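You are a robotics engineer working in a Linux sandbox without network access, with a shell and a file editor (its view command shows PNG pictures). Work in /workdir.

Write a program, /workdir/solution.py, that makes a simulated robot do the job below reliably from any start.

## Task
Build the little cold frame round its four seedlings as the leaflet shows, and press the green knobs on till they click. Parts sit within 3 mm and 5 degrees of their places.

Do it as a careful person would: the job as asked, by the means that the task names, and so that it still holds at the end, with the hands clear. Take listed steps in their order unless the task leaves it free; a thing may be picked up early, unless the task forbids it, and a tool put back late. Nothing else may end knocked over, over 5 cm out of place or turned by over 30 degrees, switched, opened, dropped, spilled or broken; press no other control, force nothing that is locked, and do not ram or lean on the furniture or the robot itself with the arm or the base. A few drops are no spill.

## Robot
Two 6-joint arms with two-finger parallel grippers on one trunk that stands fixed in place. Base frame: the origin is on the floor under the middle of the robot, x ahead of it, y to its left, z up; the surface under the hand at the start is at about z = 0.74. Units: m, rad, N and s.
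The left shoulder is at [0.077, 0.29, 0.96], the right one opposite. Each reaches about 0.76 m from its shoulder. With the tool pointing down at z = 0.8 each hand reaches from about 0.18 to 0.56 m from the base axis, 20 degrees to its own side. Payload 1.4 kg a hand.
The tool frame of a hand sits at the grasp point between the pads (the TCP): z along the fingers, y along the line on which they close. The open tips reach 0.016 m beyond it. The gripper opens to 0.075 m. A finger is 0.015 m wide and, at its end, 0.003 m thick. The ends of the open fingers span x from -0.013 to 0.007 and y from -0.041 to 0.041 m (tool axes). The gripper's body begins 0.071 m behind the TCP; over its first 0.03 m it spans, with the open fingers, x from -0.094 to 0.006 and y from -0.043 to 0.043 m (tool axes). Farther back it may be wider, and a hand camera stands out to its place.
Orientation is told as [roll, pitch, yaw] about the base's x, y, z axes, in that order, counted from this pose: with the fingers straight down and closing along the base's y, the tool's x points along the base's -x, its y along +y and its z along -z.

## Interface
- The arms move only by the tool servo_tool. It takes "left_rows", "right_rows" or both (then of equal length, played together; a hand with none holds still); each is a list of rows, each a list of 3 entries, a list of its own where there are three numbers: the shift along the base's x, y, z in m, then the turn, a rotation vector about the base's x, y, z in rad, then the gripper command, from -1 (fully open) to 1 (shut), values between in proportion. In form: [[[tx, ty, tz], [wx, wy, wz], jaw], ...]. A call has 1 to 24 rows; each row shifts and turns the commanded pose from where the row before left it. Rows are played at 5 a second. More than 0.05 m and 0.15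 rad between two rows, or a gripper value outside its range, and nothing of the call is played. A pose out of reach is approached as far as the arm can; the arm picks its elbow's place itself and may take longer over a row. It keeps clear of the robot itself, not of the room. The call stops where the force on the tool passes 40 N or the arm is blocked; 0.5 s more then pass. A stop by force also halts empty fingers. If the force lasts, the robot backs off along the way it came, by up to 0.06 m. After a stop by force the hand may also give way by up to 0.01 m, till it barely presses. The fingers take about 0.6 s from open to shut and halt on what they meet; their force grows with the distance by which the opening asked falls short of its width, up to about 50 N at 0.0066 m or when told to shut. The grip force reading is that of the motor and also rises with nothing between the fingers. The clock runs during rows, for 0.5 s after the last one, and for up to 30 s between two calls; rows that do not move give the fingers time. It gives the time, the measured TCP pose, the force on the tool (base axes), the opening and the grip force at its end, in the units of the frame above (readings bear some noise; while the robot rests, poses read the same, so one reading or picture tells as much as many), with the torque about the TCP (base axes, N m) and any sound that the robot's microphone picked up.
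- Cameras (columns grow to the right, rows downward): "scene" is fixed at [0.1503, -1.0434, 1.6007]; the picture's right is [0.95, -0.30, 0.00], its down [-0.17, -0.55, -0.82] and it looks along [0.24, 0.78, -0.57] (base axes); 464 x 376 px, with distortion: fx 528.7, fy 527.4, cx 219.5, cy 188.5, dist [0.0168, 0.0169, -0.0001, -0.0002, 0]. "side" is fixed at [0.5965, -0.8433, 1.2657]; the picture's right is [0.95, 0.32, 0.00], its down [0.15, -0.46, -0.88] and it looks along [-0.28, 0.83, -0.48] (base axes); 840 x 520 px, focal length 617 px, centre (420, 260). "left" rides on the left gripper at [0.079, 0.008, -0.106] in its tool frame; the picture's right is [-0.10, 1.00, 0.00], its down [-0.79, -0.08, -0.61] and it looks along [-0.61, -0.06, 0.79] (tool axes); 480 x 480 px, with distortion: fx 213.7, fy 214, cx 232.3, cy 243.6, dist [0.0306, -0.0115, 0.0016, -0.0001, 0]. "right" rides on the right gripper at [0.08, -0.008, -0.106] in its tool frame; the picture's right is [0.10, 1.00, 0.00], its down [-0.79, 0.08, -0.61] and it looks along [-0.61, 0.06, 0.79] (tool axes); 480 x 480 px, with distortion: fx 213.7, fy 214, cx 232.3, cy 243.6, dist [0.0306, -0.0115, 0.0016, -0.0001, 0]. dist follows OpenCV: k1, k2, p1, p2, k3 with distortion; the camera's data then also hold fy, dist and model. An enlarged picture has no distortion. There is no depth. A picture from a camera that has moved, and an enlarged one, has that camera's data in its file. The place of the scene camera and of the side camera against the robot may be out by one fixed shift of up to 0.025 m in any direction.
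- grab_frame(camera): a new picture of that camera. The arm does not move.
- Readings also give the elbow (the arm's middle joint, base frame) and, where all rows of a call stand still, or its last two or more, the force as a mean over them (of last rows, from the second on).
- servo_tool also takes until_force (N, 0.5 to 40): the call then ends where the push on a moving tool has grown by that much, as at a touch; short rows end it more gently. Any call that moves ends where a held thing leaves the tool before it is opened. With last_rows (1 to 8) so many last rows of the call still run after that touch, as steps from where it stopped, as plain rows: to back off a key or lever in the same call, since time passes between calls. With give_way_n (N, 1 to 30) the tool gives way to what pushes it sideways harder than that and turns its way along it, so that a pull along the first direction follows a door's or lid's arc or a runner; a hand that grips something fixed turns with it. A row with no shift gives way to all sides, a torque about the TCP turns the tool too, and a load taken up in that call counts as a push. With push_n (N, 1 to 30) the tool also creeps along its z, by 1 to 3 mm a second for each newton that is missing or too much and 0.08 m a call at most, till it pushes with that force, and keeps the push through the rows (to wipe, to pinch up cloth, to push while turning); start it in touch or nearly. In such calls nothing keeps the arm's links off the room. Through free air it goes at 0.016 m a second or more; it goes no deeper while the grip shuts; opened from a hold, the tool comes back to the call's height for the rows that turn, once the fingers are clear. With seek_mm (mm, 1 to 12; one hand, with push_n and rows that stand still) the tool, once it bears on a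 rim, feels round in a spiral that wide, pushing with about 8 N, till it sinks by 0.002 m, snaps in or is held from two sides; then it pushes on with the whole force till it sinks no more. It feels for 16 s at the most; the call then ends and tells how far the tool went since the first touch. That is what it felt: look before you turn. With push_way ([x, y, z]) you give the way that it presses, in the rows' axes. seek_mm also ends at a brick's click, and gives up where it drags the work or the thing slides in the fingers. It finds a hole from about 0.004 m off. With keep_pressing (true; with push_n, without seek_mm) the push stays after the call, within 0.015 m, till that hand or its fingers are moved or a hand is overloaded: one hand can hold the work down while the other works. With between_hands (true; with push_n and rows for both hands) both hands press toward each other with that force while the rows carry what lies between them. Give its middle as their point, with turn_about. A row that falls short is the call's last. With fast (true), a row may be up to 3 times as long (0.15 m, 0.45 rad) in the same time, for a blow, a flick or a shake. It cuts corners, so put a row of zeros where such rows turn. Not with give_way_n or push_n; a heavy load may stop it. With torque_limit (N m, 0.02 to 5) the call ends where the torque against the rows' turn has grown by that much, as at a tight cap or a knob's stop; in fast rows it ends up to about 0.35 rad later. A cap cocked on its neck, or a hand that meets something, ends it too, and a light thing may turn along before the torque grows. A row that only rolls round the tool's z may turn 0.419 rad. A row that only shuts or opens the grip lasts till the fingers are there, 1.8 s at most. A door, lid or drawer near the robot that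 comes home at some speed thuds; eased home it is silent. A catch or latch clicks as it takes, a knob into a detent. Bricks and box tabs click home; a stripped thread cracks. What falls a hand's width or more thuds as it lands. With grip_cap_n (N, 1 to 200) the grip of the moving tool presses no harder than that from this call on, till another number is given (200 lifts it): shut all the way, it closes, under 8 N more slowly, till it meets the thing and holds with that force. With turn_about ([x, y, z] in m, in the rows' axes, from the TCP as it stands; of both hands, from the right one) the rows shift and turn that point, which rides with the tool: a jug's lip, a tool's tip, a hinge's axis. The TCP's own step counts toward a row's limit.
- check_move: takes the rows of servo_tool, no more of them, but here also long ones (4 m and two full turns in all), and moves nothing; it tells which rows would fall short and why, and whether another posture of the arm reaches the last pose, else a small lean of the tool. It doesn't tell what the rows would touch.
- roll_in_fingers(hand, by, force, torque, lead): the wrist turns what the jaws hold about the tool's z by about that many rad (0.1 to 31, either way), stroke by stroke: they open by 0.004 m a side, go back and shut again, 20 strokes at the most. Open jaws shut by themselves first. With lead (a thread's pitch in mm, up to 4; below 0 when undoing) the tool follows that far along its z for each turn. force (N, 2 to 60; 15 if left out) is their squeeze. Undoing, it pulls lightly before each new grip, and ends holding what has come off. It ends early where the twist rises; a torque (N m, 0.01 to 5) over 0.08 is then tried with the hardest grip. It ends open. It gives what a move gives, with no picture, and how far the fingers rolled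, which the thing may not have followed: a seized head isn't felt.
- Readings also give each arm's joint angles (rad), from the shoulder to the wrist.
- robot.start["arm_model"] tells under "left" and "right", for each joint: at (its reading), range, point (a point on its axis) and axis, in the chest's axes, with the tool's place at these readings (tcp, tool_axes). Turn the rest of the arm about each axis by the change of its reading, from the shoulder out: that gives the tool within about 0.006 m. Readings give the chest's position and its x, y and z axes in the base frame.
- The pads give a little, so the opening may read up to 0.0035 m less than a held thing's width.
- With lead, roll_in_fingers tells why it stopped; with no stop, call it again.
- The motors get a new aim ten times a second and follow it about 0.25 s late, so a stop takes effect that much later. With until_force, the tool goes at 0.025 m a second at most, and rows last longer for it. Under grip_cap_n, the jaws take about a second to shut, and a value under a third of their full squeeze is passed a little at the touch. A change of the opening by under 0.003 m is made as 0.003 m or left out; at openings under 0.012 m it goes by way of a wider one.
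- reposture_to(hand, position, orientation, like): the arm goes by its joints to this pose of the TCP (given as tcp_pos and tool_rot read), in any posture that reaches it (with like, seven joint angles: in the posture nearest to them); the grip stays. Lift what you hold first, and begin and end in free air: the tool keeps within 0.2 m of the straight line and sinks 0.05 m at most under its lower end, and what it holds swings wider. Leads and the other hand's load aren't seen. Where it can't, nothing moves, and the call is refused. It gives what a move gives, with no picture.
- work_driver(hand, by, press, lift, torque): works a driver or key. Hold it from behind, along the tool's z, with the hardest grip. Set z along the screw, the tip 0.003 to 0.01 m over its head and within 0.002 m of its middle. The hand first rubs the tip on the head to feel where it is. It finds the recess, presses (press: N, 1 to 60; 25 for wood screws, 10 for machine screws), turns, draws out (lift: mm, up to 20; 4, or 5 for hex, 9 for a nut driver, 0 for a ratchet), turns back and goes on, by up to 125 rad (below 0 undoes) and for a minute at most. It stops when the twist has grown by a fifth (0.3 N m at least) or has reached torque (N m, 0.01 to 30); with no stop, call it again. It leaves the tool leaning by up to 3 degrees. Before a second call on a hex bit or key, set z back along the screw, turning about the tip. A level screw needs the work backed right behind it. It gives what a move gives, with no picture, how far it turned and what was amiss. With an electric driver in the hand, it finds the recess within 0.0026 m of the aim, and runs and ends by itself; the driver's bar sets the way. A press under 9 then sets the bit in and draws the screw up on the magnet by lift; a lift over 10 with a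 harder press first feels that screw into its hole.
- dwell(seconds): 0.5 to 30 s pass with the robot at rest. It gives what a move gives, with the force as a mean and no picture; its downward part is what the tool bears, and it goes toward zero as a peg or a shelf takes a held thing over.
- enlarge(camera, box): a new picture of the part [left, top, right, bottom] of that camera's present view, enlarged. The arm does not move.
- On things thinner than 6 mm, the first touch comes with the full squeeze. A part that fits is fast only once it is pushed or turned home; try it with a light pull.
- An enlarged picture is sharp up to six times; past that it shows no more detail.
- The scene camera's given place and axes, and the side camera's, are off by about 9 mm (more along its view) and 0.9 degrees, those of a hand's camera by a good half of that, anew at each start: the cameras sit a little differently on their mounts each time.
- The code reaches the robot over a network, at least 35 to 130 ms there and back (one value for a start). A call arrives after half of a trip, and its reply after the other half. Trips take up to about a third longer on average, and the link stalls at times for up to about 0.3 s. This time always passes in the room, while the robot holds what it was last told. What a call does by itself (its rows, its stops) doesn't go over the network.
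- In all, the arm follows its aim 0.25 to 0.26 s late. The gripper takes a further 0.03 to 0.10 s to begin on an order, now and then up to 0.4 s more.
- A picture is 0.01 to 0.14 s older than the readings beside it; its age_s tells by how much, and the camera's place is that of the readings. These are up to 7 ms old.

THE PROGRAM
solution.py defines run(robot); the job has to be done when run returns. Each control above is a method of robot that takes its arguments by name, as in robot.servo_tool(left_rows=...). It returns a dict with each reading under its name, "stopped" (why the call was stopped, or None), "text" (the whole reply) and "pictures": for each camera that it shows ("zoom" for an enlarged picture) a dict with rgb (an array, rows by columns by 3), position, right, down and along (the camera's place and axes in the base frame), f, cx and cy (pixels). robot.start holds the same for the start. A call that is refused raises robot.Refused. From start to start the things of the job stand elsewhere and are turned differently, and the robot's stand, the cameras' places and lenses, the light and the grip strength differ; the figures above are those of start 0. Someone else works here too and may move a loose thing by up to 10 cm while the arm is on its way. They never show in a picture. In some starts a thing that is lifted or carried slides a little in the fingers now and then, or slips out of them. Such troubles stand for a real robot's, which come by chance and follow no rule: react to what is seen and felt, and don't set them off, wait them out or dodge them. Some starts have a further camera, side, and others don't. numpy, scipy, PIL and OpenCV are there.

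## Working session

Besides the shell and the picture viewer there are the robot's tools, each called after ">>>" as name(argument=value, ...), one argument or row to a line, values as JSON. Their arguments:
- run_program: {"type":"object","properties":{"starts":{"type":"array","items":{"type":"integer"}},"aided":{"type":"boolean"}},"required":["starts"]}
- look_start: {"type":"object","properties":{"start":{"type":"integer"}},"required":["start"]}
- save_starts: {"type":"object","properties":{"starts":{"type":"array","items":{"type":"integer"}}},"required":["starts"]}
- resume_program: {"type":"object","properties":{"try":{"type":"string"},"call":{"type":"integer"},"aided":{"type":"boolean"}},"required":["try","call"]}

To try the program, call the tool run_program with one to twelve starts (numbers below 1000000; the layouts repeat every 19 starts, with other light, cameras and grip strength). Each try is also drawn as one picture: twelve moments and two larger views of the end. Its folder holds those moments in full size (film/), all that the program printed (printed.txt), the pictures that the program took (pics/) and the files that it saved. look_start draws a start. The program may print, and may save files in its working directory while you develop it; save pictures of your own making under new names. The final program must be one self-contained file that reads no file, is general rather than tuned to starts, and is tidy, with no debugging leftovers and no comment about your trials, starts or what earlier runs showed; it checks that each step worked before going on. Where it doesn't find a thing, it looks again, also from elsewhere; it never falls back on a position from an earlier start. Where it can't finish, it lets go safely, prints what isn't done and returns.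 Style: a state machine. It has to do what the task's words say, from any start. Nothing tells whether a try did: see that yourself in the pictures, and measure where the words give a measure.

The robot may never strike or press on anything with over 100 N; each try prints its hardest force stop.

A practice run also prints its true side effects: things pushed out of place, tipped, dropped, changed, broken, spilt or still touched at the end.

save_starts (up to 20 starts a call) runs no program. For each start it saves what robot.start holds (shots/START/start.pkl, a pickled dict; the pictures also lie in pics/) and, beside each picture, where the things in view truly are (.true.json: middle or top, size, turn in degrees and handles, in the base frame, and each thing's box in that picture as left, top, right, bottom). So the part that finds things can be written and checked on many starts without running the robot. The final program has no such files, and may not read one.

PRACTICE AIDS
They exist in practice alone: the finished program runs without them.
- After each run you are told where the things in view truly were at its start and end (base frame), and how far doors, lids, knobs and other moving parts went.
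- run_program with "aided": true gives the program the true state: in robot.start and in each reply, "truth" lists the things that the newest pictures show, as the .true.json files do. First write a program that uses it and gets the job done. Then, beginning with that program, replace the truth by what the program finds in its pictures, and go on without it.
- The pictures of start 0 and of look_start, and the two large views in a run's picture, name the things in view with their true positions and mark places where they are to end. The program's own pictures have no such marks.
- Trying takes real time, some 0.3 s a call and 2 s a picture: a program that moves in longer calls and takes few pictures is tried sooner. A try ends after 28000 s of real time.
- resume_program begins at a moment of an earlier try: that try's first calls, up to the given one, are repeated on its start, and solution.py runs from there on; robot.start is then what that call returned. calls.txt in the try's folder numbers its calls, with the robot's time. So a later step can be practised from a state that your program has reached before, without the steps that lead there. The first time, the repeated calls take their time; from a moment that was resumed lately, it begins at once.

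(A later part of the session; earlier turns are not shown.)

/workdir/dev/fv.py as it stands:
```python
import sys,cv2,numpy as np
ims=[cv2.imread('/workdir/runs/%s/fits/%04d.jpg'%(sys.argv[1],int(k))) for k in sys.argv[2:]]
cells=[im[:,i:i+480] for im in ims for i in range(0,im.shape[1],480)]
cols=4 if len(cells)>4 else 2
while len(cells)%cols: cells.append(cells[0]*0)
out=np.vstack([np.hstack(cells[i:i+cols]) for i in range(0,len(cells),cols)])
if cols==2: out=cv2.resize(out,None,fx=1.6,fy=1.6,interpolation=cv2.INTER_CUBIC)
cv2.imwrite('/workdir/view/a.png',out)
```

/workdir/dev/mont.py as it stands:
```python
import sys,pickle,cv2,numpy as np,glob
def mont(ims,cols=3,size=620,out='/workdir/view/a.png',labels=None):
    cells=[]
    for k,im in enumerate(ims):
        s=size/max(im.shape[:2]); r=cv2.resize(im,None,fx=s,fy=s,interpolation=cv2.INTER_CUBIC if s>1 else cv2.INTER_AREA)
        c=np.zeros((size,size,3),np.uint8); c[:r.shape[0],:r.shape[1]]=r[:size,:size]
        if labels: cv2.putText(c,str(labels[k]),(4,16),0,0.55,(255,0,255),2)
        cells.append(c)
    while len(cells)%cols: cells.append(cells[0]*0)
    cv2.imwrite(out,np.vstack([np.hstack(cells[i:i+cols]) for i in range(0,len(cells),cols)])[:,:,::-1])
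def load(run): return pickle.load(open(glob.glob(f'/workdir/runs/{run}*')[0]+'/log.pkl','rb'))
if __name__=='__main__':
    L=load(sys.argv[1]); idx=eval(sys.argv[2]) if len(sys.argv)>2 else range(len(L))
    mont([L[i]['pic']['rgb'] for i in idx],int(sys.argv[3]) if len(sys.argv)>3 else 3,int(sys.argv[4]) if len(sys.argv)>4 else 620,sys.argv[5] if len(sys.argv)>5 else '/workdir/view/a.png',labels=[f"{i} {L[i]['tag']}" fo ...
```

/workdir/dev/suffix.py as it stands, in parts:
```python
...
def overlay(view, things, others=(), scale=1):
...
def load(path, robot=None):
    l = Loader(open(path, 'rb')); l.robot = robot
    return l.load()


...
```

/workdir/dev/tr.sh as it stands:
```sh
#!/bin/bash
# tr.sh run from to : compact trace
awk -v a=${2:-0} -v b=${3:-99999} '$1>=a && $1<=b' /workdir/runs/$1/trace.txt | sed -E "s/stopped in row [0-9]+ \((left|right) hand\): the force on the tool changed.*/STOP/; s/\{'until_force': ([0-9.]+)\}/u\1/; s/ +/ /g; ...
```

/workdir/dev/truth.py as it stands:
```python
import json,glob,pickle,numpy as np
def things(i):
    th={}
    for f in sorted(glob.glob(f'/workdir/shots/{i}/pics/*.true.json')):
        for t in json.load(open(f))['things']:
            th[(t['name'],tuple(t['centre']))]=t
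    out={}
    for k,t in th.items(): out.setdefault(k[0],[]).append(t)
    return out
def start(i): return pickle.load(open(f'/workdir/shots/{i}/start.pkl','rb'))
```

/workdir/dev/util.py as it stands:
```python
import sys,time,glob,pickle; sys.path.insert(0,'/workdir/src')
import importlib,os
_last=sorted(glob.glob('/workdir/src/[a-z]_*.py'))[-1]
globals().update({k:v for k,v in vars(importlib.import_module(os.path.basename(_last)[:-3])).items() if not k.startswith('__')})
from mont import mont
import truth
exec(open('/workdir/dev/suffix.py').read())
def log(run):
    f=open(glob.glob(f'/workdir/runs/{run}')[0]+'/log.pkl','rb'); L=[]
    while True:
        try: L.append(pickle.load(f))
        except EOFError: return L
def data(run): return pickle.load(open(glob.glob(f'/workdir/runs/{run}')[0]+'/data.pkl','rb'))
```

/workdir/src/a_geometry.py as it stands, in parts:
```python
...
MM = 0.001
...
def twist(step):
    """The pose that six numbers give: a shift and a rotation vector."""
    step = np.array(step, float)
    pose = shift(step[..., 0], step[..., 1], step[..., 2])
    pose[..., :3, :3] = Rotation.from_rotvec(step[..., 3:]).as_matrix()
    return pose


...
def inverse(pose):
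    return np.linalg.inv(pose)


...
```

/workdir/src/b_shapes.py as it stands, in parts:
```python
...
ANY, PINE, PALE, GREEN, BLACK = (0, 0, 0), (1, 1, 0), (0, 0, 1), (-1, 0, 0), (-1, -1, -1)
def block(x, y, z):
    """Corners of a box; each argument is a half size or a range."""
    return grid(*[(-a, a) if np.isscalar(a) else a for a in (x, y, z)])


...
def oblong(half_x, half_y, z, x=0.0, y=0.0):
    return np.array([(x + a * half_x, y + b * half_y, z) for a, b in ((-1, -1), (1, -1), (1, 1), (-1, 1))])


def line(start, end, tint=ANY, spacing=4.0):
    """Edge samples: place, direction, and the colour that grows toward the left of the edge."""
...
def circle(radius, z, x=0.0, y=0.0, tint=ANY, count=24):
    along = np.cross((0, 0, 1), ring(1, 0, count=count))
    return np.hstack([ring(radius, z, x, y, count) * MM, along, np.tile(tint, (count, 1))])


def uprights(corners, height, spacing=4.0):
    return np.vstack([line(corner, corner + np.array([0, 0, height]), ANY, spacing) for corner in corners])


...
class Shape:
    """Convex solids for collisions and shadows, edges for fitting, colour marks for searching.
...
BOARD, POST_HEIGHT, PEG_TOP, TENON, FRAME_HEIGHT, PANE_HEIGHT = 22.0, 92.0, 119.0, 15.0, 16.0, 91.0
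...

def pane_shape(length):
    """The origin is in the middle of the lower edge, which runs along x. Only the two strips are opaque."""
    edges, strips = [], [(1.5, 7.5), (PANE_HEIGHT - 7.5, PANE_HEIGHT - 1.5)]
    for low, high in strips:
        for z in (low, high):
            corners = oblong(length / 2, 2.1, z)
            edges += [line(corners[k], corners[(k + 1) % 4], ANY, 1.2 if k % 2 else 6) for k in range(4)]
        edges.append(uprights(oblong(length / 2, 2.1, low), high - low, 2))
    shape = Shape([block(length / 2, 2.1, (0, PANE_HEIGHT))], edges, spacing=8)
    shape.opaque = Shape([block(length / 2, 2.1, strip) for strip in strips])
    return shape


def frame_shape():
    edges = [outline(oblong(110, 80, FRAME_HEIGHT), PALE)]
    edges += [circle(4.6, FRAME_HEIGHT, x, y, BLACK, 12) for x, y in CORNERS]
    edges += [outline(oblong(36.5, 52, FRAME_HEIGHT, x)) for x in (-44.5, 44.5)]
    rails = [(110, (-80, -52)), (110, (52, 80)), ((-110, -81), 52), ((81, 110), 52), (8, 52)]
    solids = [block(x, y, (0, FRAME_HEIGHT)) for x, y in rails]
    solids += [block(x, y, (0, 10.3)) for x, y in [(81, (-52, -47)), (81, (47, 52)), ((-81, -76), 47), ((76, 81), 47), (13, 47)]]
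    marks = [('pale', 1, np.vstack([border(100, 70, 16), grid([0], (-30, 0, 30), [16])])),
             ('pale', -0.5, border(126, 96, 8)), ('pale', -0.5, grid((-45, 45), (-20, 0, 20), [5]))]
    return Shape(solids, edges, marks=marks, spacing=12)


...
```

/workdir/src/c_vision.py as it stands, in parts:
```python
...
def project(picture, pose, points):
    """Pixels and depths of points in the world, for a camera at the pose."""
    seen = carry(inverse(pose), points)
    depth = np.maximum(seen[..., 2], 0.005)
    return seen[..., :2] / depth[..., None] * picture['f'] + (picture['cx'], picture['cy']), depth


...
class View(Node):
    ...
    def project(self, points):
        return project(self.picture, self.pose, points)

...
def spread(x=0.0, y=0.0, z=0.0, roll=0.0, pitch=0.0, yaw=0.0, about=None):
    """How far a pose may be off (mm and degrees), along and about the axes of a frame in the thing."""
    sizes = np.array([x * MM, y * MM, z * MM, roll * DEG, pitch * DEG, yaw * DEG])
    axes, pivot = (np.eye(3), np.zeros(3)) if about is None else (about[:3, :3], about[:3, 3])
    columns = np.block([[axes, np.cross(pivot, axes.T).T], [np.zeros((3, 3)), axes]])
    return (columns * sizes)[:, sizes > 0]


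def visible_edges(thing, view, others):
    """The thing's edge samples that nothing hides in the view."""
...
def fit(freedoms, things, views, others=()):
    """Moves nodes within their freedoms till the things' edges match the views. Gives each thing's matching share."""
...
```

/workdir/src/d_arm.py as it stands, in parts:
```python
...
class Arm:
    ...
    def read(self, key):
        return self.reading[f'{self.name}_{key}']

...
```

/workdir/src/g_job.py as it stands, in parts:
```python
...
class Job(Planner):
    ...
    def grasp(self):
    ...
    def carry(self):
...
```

View /workdir/view/a.png

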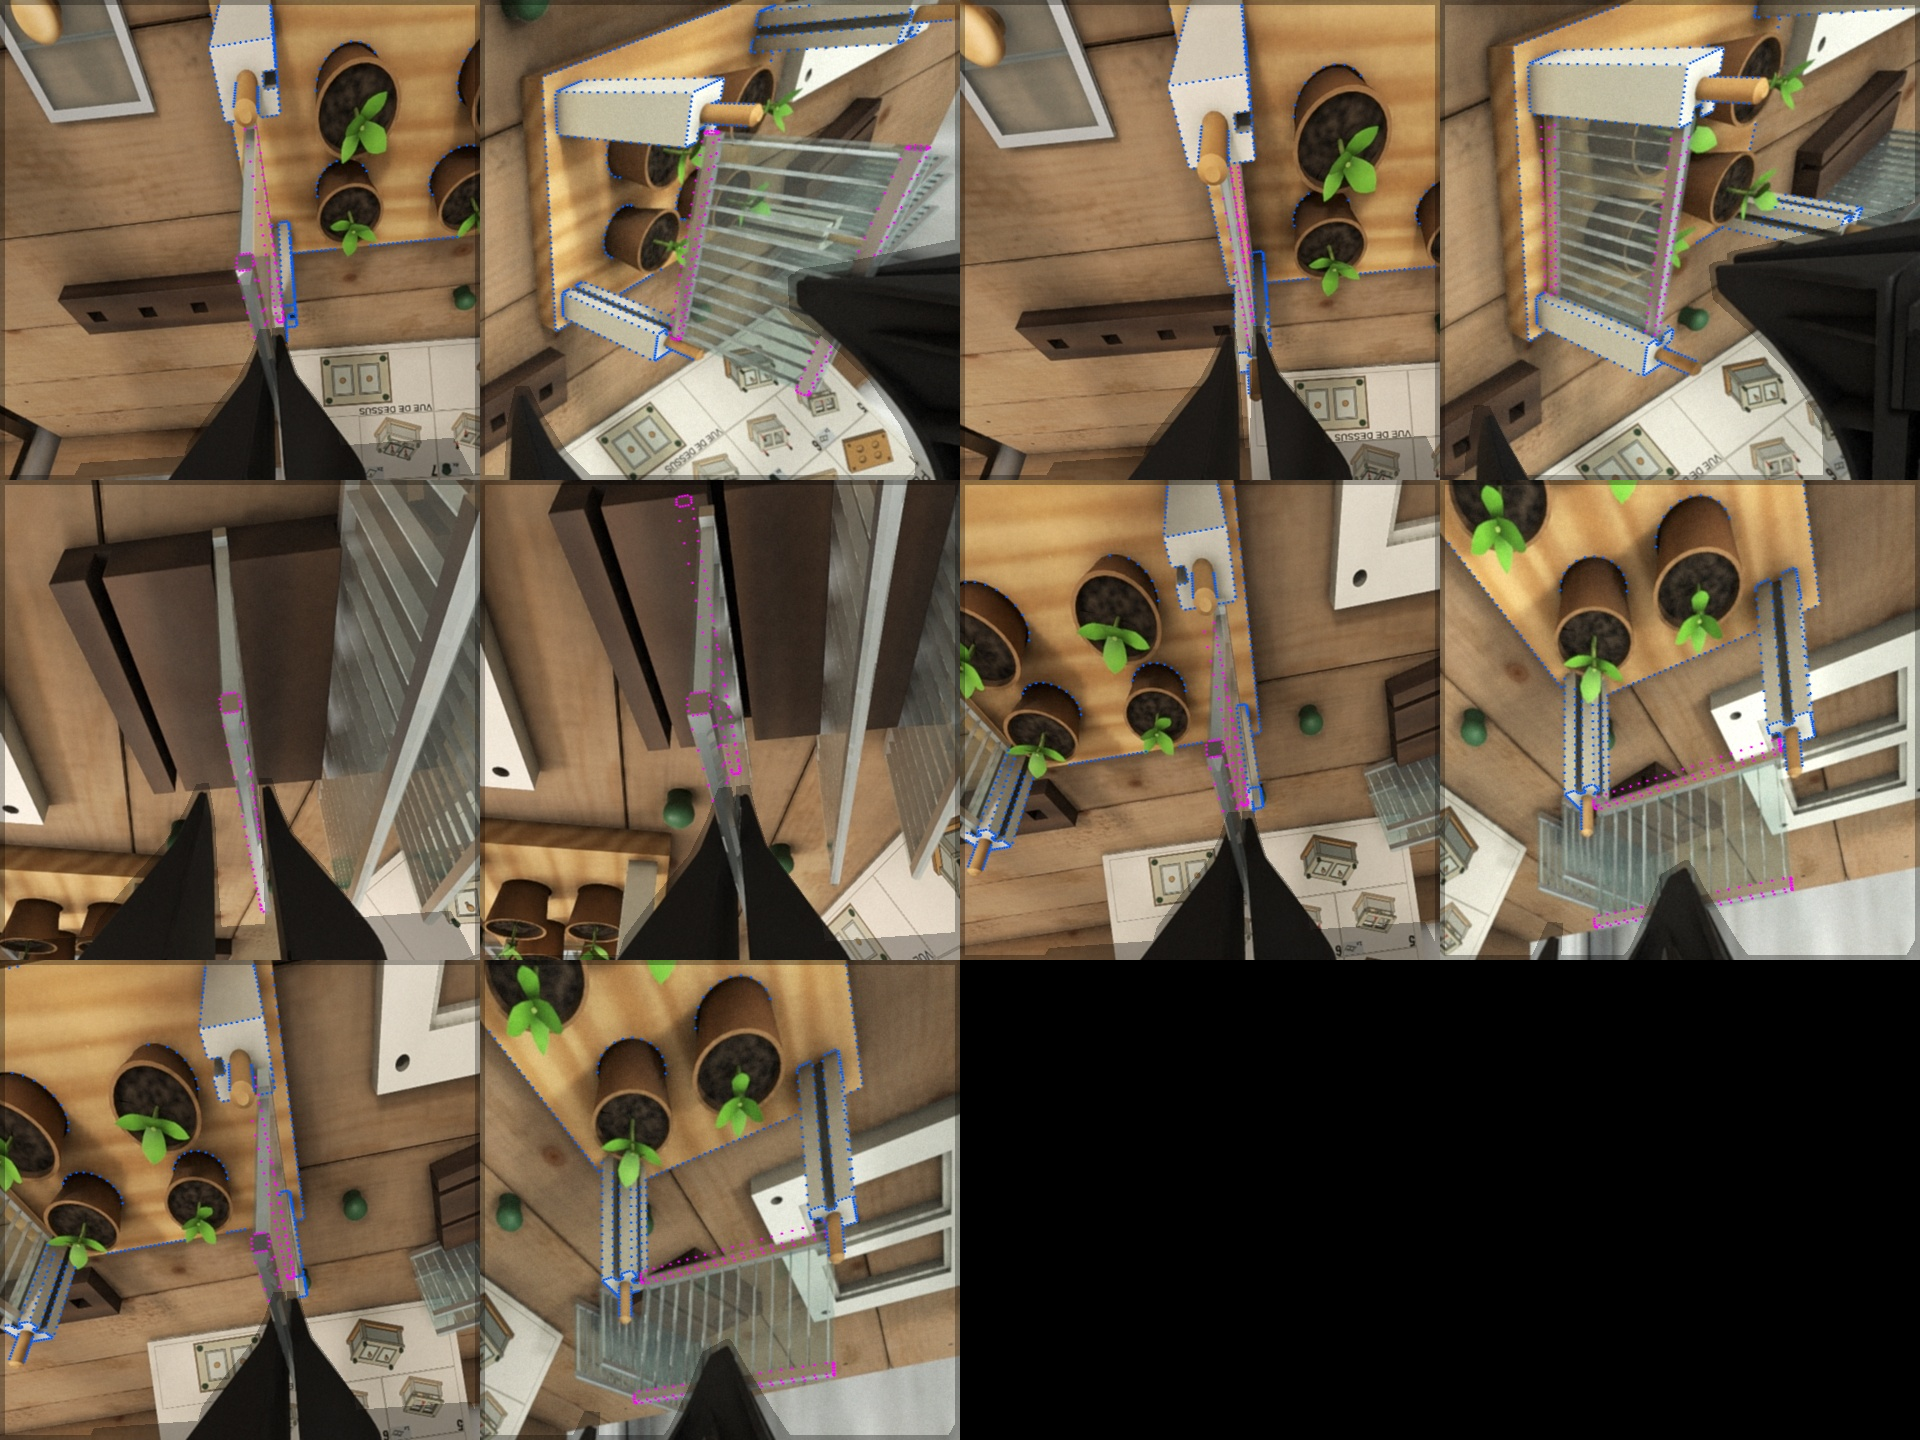

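```bash
cd /workdir/dev; cat >> util.py <<'EOF'
def loadfit(run,k):
    fr,th,vs,ot=load(f'/workdir/runs/{run}/fits/{k:04d}.pkl')
    for v in vs: v.rgb=v.picture['rgb'].astype(np.float32)
    return fr,th,vs,ot
def crop(view,points,size=620,things=(),others=(),pad=8):
    p=view.project(np.array(points))[0]; c=(p.min(0)+p.max(0))/2; h=np.ptp(p,axis=0).max()/2+pad; s=size/(2*h)
    M=np.array([[s,0,(h-c[0])*s],[0,s,(h-c[1])*s]]); im=cv2.warpAffine(view.picture['rgb'],M,(size,size),flags=cv2.INTER_CUBIC)
    for k,t in enumerate(things):
        e=visible_edges(t,view,others)
        for q in view.project(carry(t.pose,e[:,:3]))[0]:
            cv2.circle(im,tuple(np.clip((M@np.r_[q,1])*8,-1e5,1e5).astype(int)),8,(255,0,255) if k==0 else (0,90,255),-1,cv2.LINE_AA,3)
    return im
EOF
python - <<'EOF'
from util import *
ims=[]
fr,th,vs,ot=loadfit('014_start2',108); fit(fr,th,vs,ot); P=th[0].pose
for v in vs:
    for x,z in((58,5),(-58,5),(58,86)):
        ims.append(crop(v,carry(P,block((x-14,x+14),5,(z-14,z+14))*MM),600,th[:1],ot))
mont(ims,3,600)
EOF
```

```text
(no output)
```

View /workdir/view/a.png

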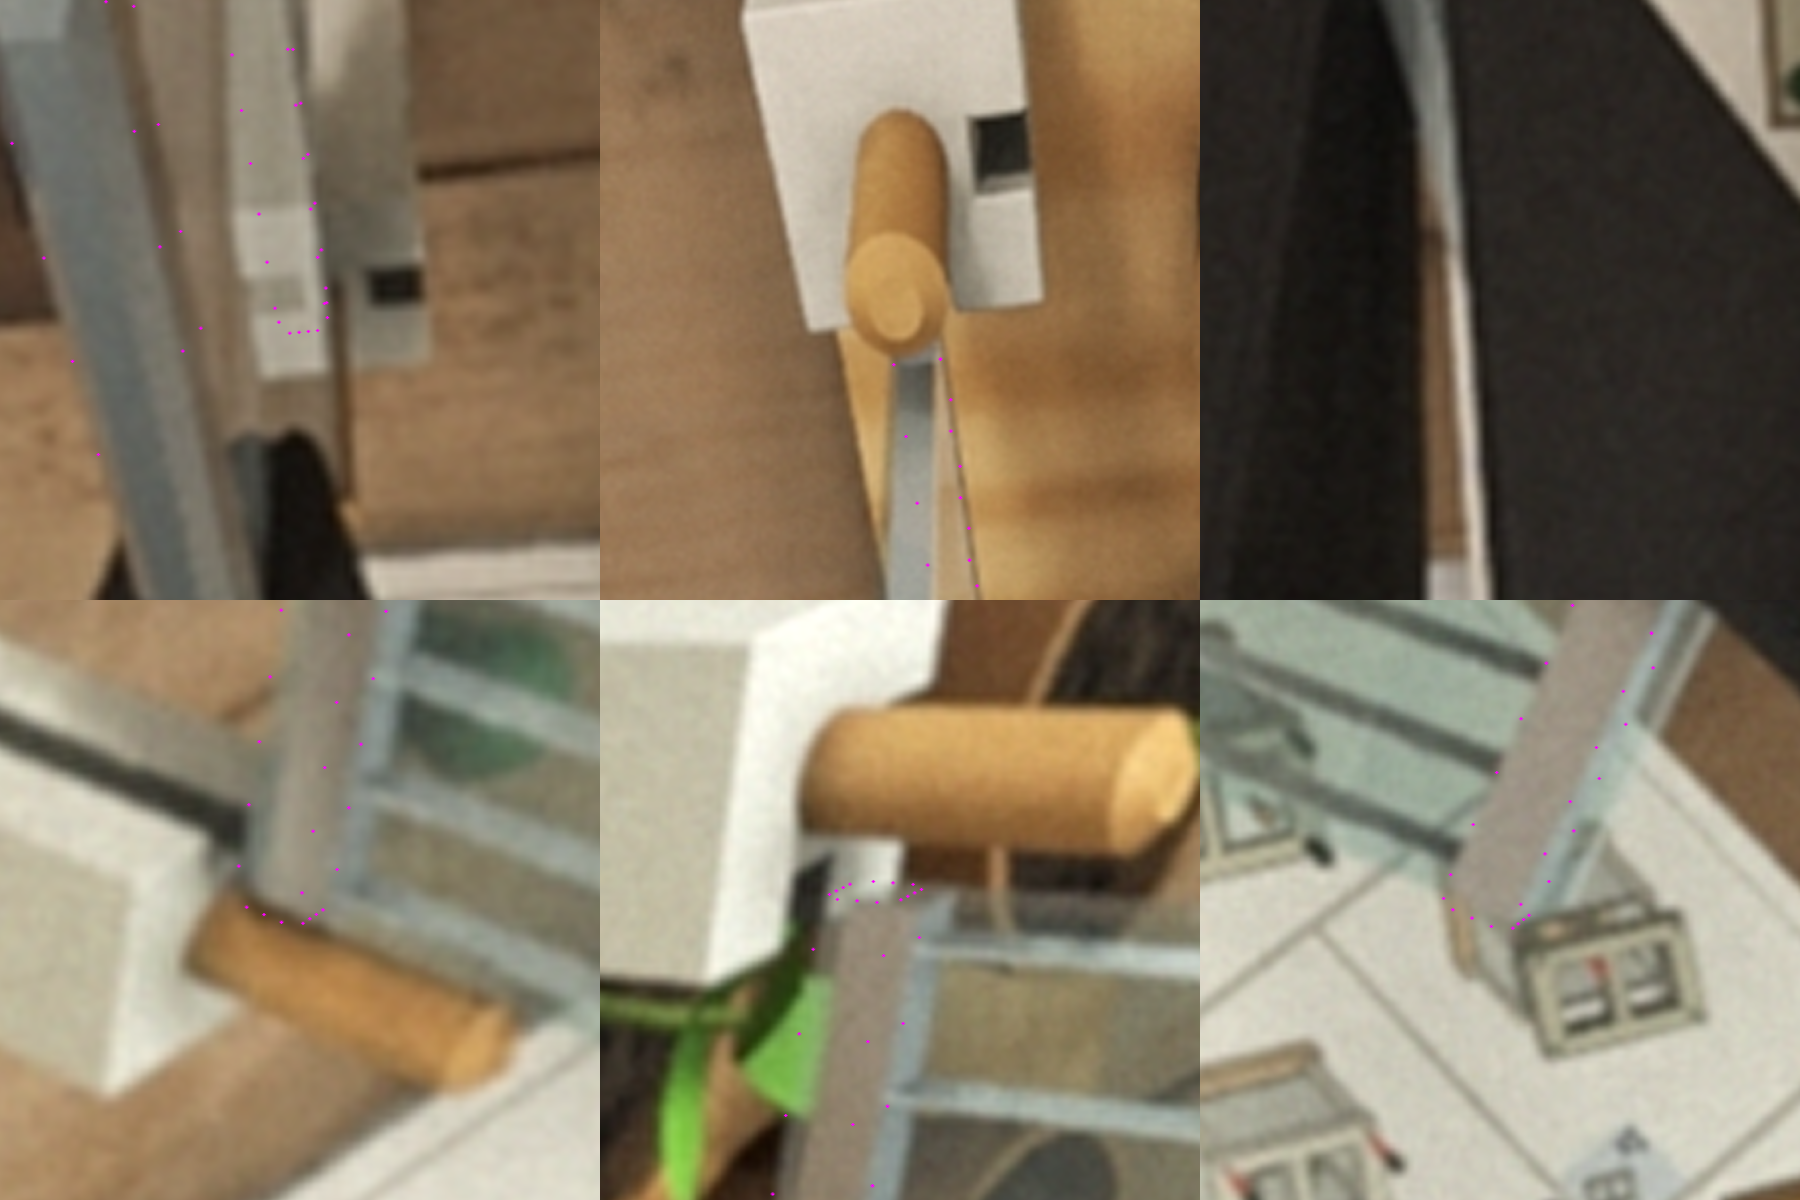

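```bash
cd /workdir/dev; cat >> util.py <<'EOF'
def rectify(view,pose,xr,zr,y=0,res=8):
    X,Z=np.meshgrid(np.arange(xr[0],xr[1],1/res),np.arange(zr[1],zr[0],-1/res))
    p=view.project(carry(pose,np.stack([X,0*X+y,Z],-1).reshape(-1,3)*MM))[0].reshape(X.shape+(2,)).astype(np.float32)
    im=cv2.remap(view.picture['rgb'],p,None,cv2.INTER_CUBIC)
    for x in range(int(xr[0])//10*10,int(xr[1]),10): cv2.line(im,(int((x-xr[0])*res),0),(int((x-xr[0])*res),14),(255,0,0)); cv2.putText(im,str(x),(int((x-xr[0])*res),26),0,.4,(255,0,0))
    for z in range(int(zr[0])//10*10,int(zr[1]),10): cv2.line(im,(0,int((zr[1]-z)*res)),(14,int((zr[1]-z)*res)),(255,0,0)); cv2.putText(im,str(z),(14,int((zr[1]-z)*res)),0,.4,(255,0,0))
    return im
EOF
grep -h "measure short" ../runs/014_start{2,7,4}/trace.txt | cut -c1-70 | awk '{printf "%s:%s ", $4,$8}'; python - <<'EOF'
from util import *
ims=[]
for run,k in(('014_start2',104),('014_start2',108)):
    fr,th,vs,ot=loadfit(run,k); fit(fr,th,vs,ot); P=th[0].pose; v=vs[1]
    e=(inverse(P)@v.pose)[:3,3]; print(e)
    ims.append(rectify(v,P,(-68,68),(-8,100),2.1*np.sign(e[1]),7))
cv2.imwrite('/workdir/view/a.png',np.hstack(ims)[...,::-1])
EOF
```

```text
104:[0.45 105:[0.47 106:[0.51 107:[0.51 108:[0.58 109:[0.58 110:[0.68 115:[0.32 116:[0.33 117:[0.33 118:[0.33 119:[0.32 120:[0.3 121:[0.31 122:[0.32 123:[0.3 124:[0.35 125:[0.34 126:[0.34 127:[0.23 95:[0.32 96:[0.24 97:[0.32 98:[0.28 99:[0.29 100:[0.31 101:[0.3 102:[0.31 103:[0.3 104:[0.3 105:[0.31 103:[0.36 104:[0.35 105:[0.38 106:[0.43 107:[0.43 108:[0.43 109:[0.42 110:[0.43 111:[0.43 112:[0.34 [-0.12 -0.24  0.13]
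[-0.13 -0.23  0.16]
```

View /workdir/view/a.png

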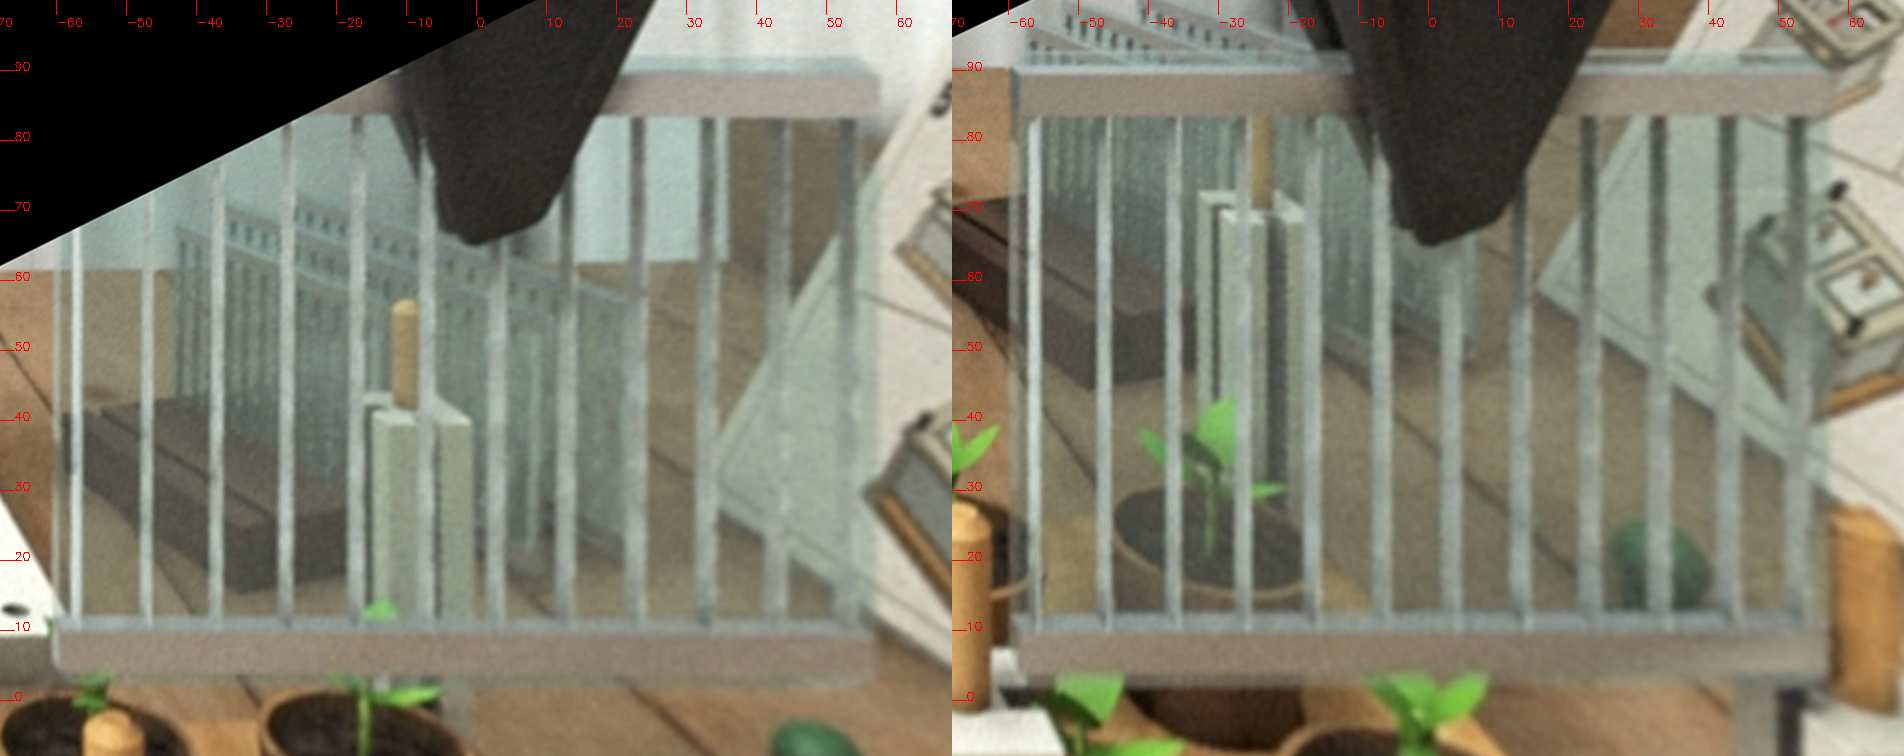

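```bash
cd /workdir; cat > dev/ed.py <<'EOF'
def sub(p,a,b):
    p='/workdir/src/'+[f for f in __import__('os').listdir('/workdir/src') if f.startswith(p+'_')][0] if len(p)==1 else p
    s=open(p).read(); assert a in s,(p,a); open(p,'w').write(s.replace(a,b))
def cut(p,a,b,new):
    p='/workdir/src/'+[f for f in __import__('os').listdir('/workdir/src') if f.startswith(p+'_')][0] if len(p)==1 else p
    s=open(p).read(); i=s.index(a); j=s.index(b,i+1) if b else len(s); open(p,'w').write(s[:i]+new+s[j:])
EOF
cd dev; python - <<'EOF'
from ed import *
cut('b','def pane_shape','def frame_shape','''def pane_shape(length):
    """The origin is in the middle of the lower edge, which runs along x. Only the two strips and the ribs are opaque."""
    strips, ribs = [(3, 9), (83, 89)], np.linspace(-1, 1, round(length / 10)) * (length / 2 - 3)
    edges = [uprights(oblong(0.35, 1.7, 10, x), 72, 18) for x in ribs]
    for low, high in strips:
        for z in (low, high):
            corners = oblong(length / 2, 2.1, z)
            edges += [line(corners[k], corners[(k + 1) % 4], ANY, 1.2 if k % 2 else 6) for k in range(4)]
        edges.append(uprights(oblong(length / 2, 2.1, low), high - low, 2))
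    shape = Shape([block(length / 2, 2.1, (0, PANE_HEIGHT))], edges, spacing=8)
    shape.opaque = Shape([block(length / 2, 2.1, strip) for strip in strips]
                         + [block((x - 0.35, x + 0.35), 1.7, (9, 83)) for x in ribs])
    return shape


''')
EOF
python - <<'EOF'
from util import *
ims=[]
for run,k in(('014_start2',104),('014_start2',108),('014_start2',115),('014_start2',125),('014_start7',95),('014_start7',104),('014_start4',103),('014_start4',111)):
    fr,th,vs,ot=loadfit(run,k); t=th[0]; grasp=inverse(t.offset); up=grasp[:3,1]
    # straighten
    y=t.offset[:3,1]; t.offset=twist([0,0,0,*np.cross(y,[0,np.sign(y[1]),0])])@t.offset; t.offset[1,3]=0
    fr[t]=spread(2,.5,2,.7,2,.7,about=inverse(t.offset))
    a=fit(fr,th,vs,ot); b=fit(fr,th,vs,ot); print(run,k,a,b,t.offset[1,:]*[57,1,57,1000])
    if k in(108,125,104,111) and len(ims)<8: ims+=[overlay(v,th,ot,1) for v in vs]
mont(ims,4,480)
fr,th,vs,ot=loadfit('014_start2',21); fit(fr,th,vs,ot); print(th[0].kind, fit(fr,th,vs,ot))
EOF
```

```text
014_start2 104 [0.56 0.92 0.8  0.7  0.78 0.  ] [0.55 0.91 0.81 0.7  0.78 0.  ] [0.22 1.   0.17 0.  ]
014_start2 108 [0.6  0.91 0.82 0.73 0.77 0.  ] [0.58 0.91 0.82 0.72 0.77 0.  ] [ 0.05  1.    0.26 -0.19]
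014_start2 115 [0.58 0.9  0.77 0.8  0.   0.8 ] [0.58 0.89 0.77 0.8  0.   0.79] [ 0.38  1.   -0.05  0.42]
014_start2 125 [0.59 0.88 0.74 0.78 0.   0.74] [0.58 0.88 0.74 0.78 0.   0.74] [0.01 1.   0.03 0.05]
014_start7 95 [0.64 0.91 0.72 0.86 0.   0.77] [0.6  0.9  0.65 0.86 0.   0.78] [ 0.02 -1.    2.84 -0.33]
014_start7 104 [0.49 0.86 0.71 0.87 0.   0.82] [0.52 0.85 0.69 0.86 0.   0.81] [-0.04 -1.    1.85  0.13]
014_start4 103 [0.67 0.95 0.84 0.83 0.77 0.76] [0.68 0.96 0.84 0.83 0.77 0.76] [-0.14  1.    0.2  -0.33]
014_start4 111 [0.61 0.9  0.78 0.81 0.69 0.75] [0.6  0.9  0.78 0.82 0.69 0.75] [-0.19  1.   -0.12 -0.05]
long pane [0.78]
```

View /workdir/view/a.png

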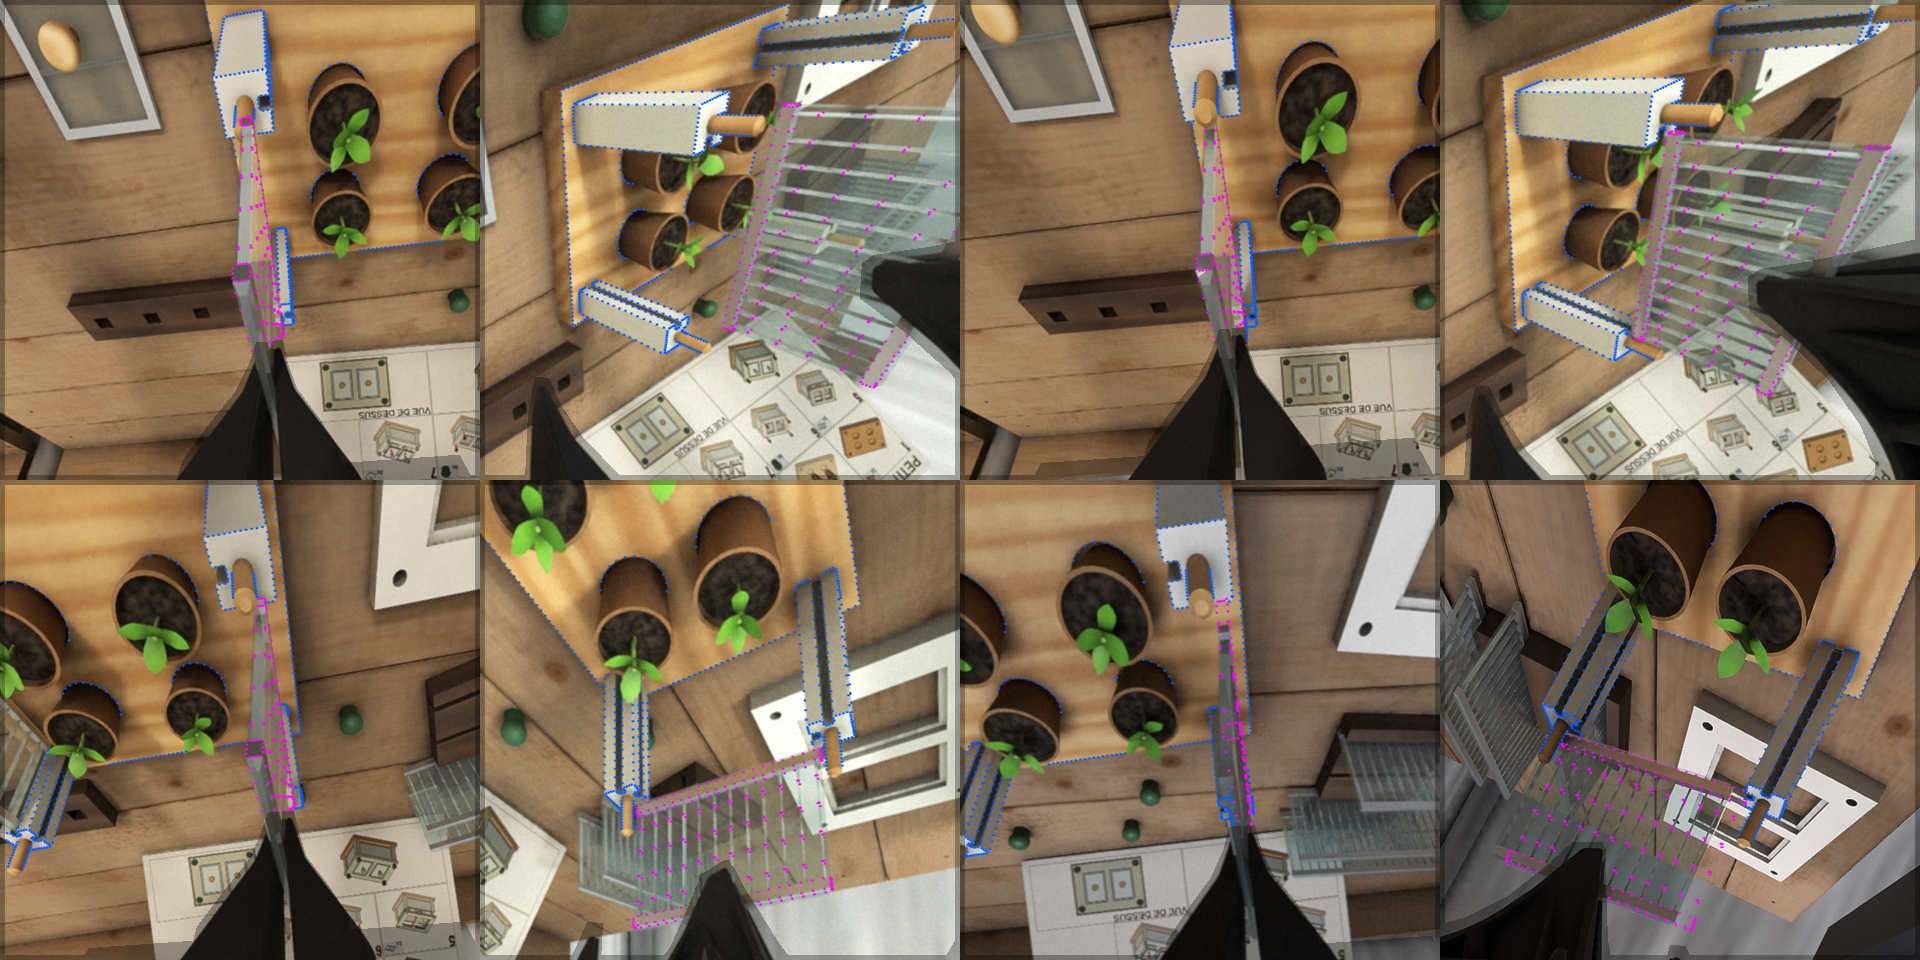

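```bash
cd /workdir; dev/tr.sh 014_start7 305 350 | grep -v "rows u1"; python dev/fv.py 014_start7 $(dev/tr.sh 014_start7 305 340 | awk '$2=="fit"{print $3}' | tail -7)
```

```text
308 fit 86 measure post [0.86 0.95 0. 0. 0. ] hand 0.8/0.5 hand 0.6/0.1 base 0.0/0.1 post 0.1/0.1
308 off [-1.28 0.74 17.86] [-0.05 0.05 0.13] miss 1.5
313 fit 87 measure post [0.86 0.94 0. 0. 0. ] hand 1.8/0.6 hand 0.4/0.1 base 0.2/0.1 post 0.1/0.0
313 off [-0.75 0.52 17.66] [ 0.05 -0. 0.11] miss 0.9
314 r 1 rows u7 z 839.0 F [-0.8, -1.0, 3.0] w 21.4 g 52.9 
316 fit 88 measure post [0.86 0.97 0. 0. 0. ] hand 0.3/0.2 hand 1.3/0.4 base 2.6/0.1 post 0.1/0.1
316 off [-0.1 0.2 0.29] [-0.42 -0.37 -0.31] miss 0.1
318 STATE verify
320 fit 89 measure post [0.84 0.92 0. 0. 0. ] hand 0.3/0.6 hand 0.8/0.1 base 1.0/0.1 post 0.9/0.8
320 off [-0.07 0.21 0.55] [-0.35 0.13 -0.34] miss 0.2
320 STATE choose
320 STATE grasp left short pane [482.38 305.24 745.78] tilt 20
322 fit 90 grasp short pane [0.33] short 8.7/1.0 hand 1.8/0.2
326 fit 91 grasp short pane [0.57] short 1.6/0.5 hand 3.2/0.7
330 fit 92 grasp short pane [0.56] short 3.0/0.4 hand 3.1/0.3
334 fit 93 grasp short pane [0.56] short 1.6/0.6 hand 2.3/0.1
335 l 1 rows {'grip_cap_n': 200} z 829.9 F [0.3, 0.8, 1.3] w 3.1 g 52.6 
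336 STATE carry
337 fit 94 carry short pane [0.25] short 0.5/0.5
339 STATE insert
341 fit 95 measure short pane [0.32 0.91 0.74 0.85 0. 0.77] hand 0.7/0.5 hand 0.4/0.4 base 1.3/0.1 short 3.9/2.0
341 off [ -6.91 -0.56 122.88] [-0.61 3.69 0.35] miss 7.1
346 fit 96 measure short pane [0.24 0.92 0.75 0.89 0. 0.78] hand 1.4/0.6 hand 0.2/0.1 base 0.3/0.0 short 0.8/0.4
346 off [ -0.74 -0.79 125.13] [ 0.06 0.23 -0.18] miss 1.2
```

View /workdir/view/a.png

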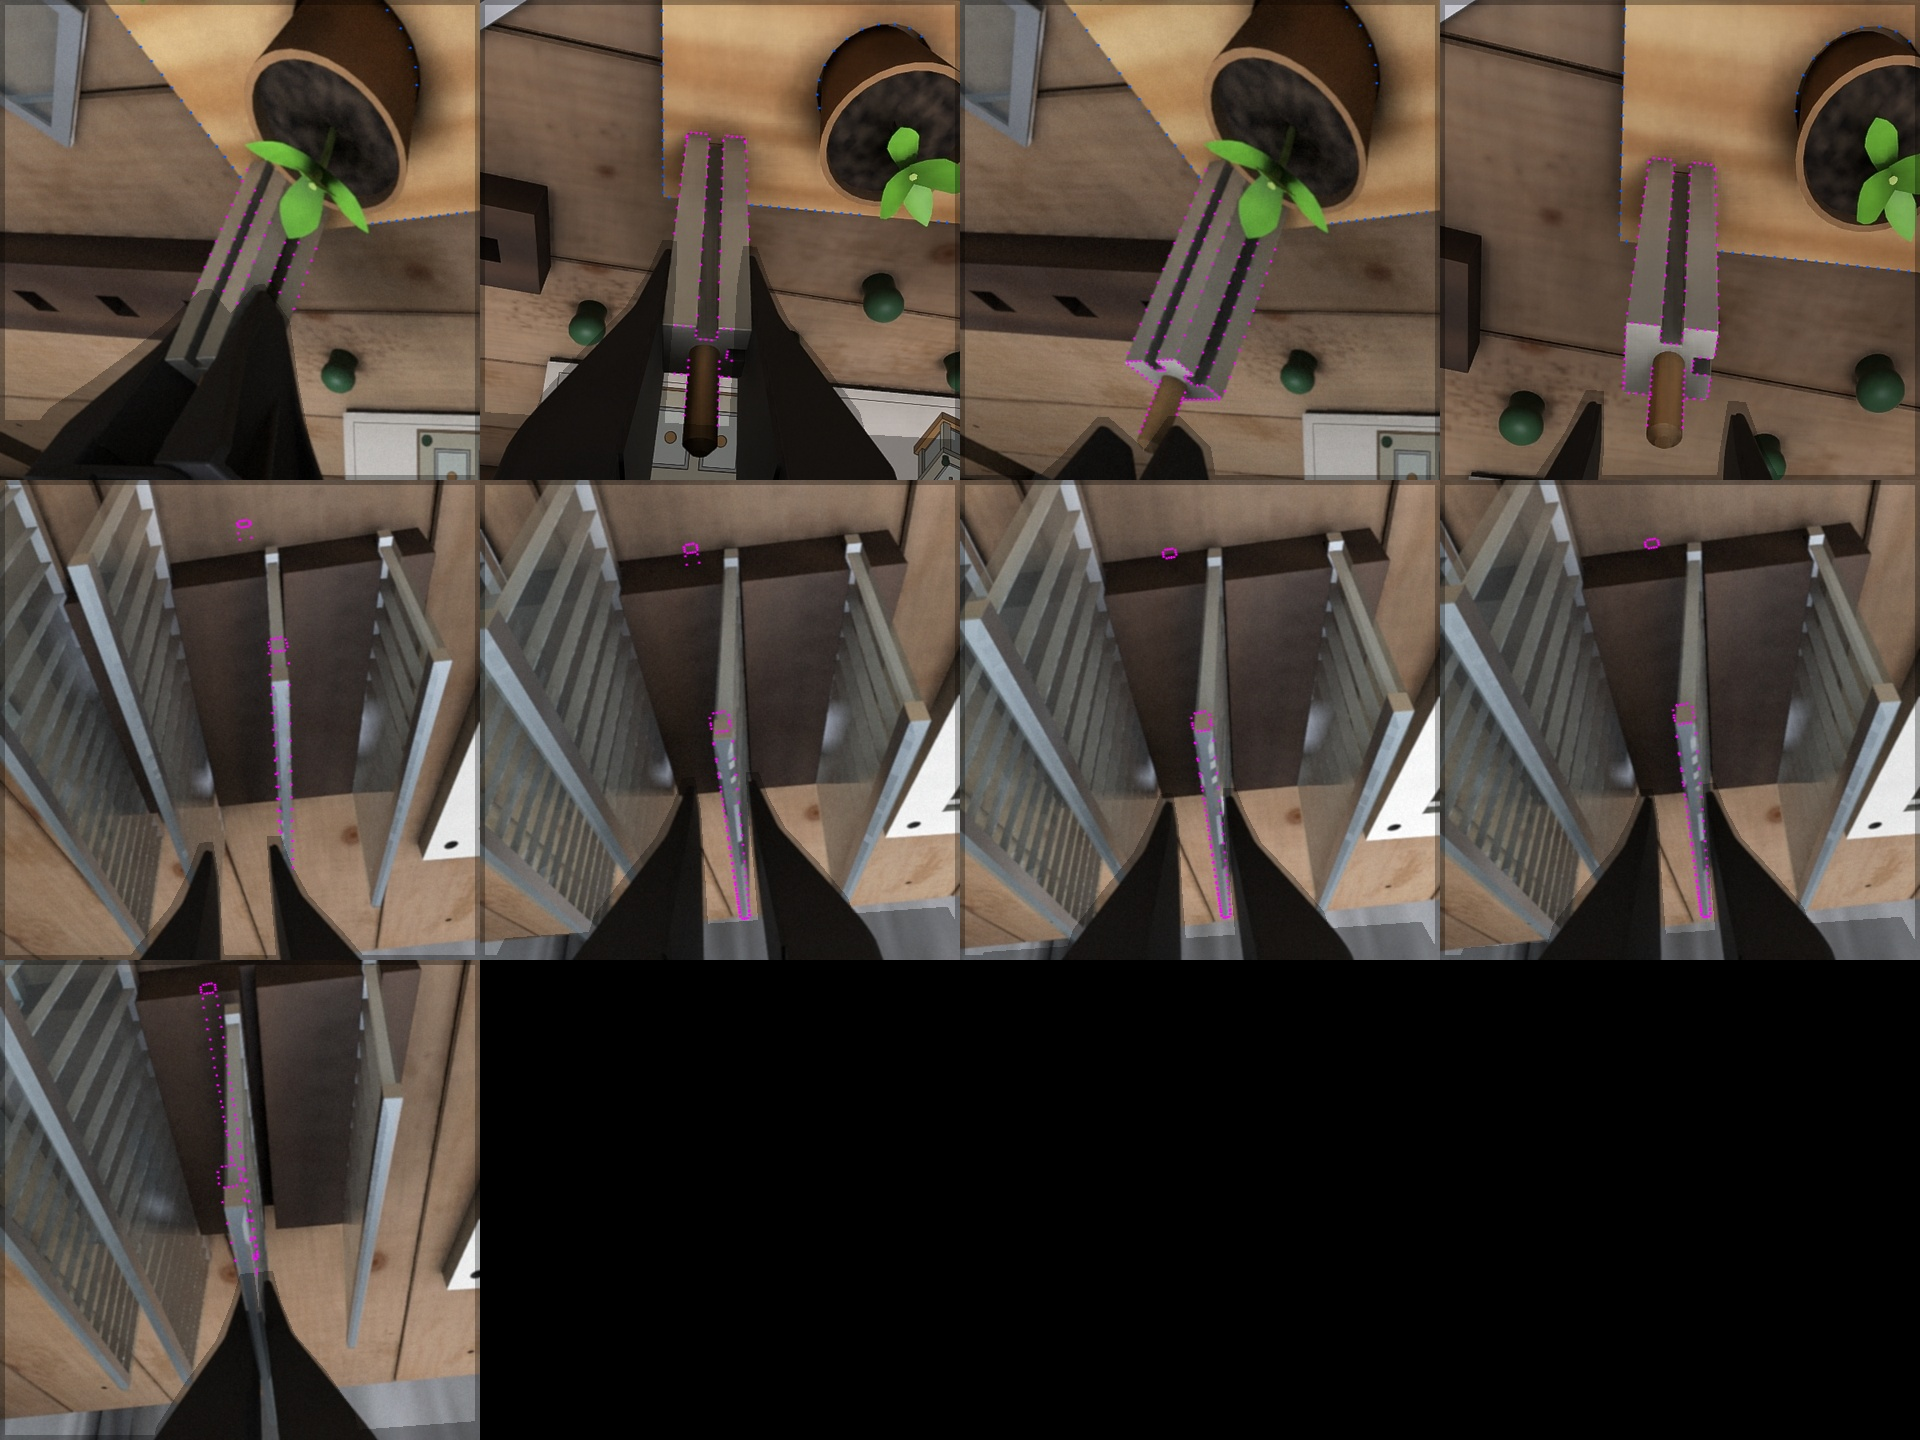

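```bash
cd /workdir; dev/tr.sh 014_start7 55 70 | grep -v face_post; grep STATE runs/014_start7/trace.txt | grep -v "carry\|insert\|verify\|choose"; python dev/fv.py 014_start7 18 19 20 22
```

```text
58 spot leaflet [[606.0, 96.0]]
58 spot base [[349.0, 52.0]]
58 spot frame [[290.0, 353.0]]
58 spot post rack [[492.0, -219.0]]
58 spot pane rack [[497.0, 309.0]]
58 spot lid [[255.0, -294.0], [356.0, -150.0]]
58 spot pot [[658.0, -293.0], [346.0, -405.0], [388.0, -260.0], [217.0, -139.0]]
58 spot knob [[559.0, 38.0], [558.0, -89.0], [496.0, 74.0], [556.0, 161.0]]
60 fit 1 fill_rack post rack [0.88] post 3.2/0.8
62 fit 18 fill_rack pane rack [0.49] pane 7.3/0.6
62 fit 19 fill_rack short pane [0.21] short 4.4/1.3
62 fit 20 fill_rack short pane [0.4] short 2.7/5.1
62 fit 21 fill_rack long pane [0.41] long 1.0/4.3
62 fit 22 fill_rack long pane [0.51] long 3.5/7.2
62 STATE choose
62 STATE grasp left pot [ 217.36 -138.83 740. ] tilt 0
65 fit 23 grasp pot [0.86] pot 2.4/0.1 hand 0.5/0.3
66 l 4 rows u12 z 793.8 F [1.0, 0.1, 0.5] w 61.9 g 0.2 
67 l 1 rows u12 z 791.7 F [-0.4, 1.8, -0.2] w 61.9 g 0.0 
68 l 1 rows u12 z 789.4 F [0.2, -2.0, -0.2] w 61.9 g 0.1 
69 fit 24 grasp pot [0.15] pot 0.8/0.0 hand 1.9/0.2
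70 l 1 rows u12 z 794.4 F [0.4, 0.5, -0.5] w 61.9 g 0.1 
   0    0.0 STATE wake
  40   60.2 STATE survey
  62   96.2 STATE grasp left pot [ 217.36 -138.83  740.  ] tilt 0
  96  139.1 STATE grasp right pot [ 345.55 -405.1   740.  ] tilt 20
 123  175.6 STATE grasp right pot [ 387.52 -259.74  740.  ] tilt 20
 152  204.7 STATE grasp right pot [ 657.6  -292.91  740.  ] tilt 40
 190  245.9 STATE grasp right post [ 488.63 -306.48  761.79] tilt 40
 217  276.7 STATE grasp right post [ 491.11 -249.92  762.03] tilt 10
 263  322.7 STATE grasp right post [ 493.66 -193.66  762.16] tilt 20
 286  347.4 STATE grasp right post [ 496.42 -137.46  761.82] tilt 10
 320  378.6 STATE grasp left short pane [482.38 305.24 745.78] tilt 20
 384  429.2 STATE give_up
```

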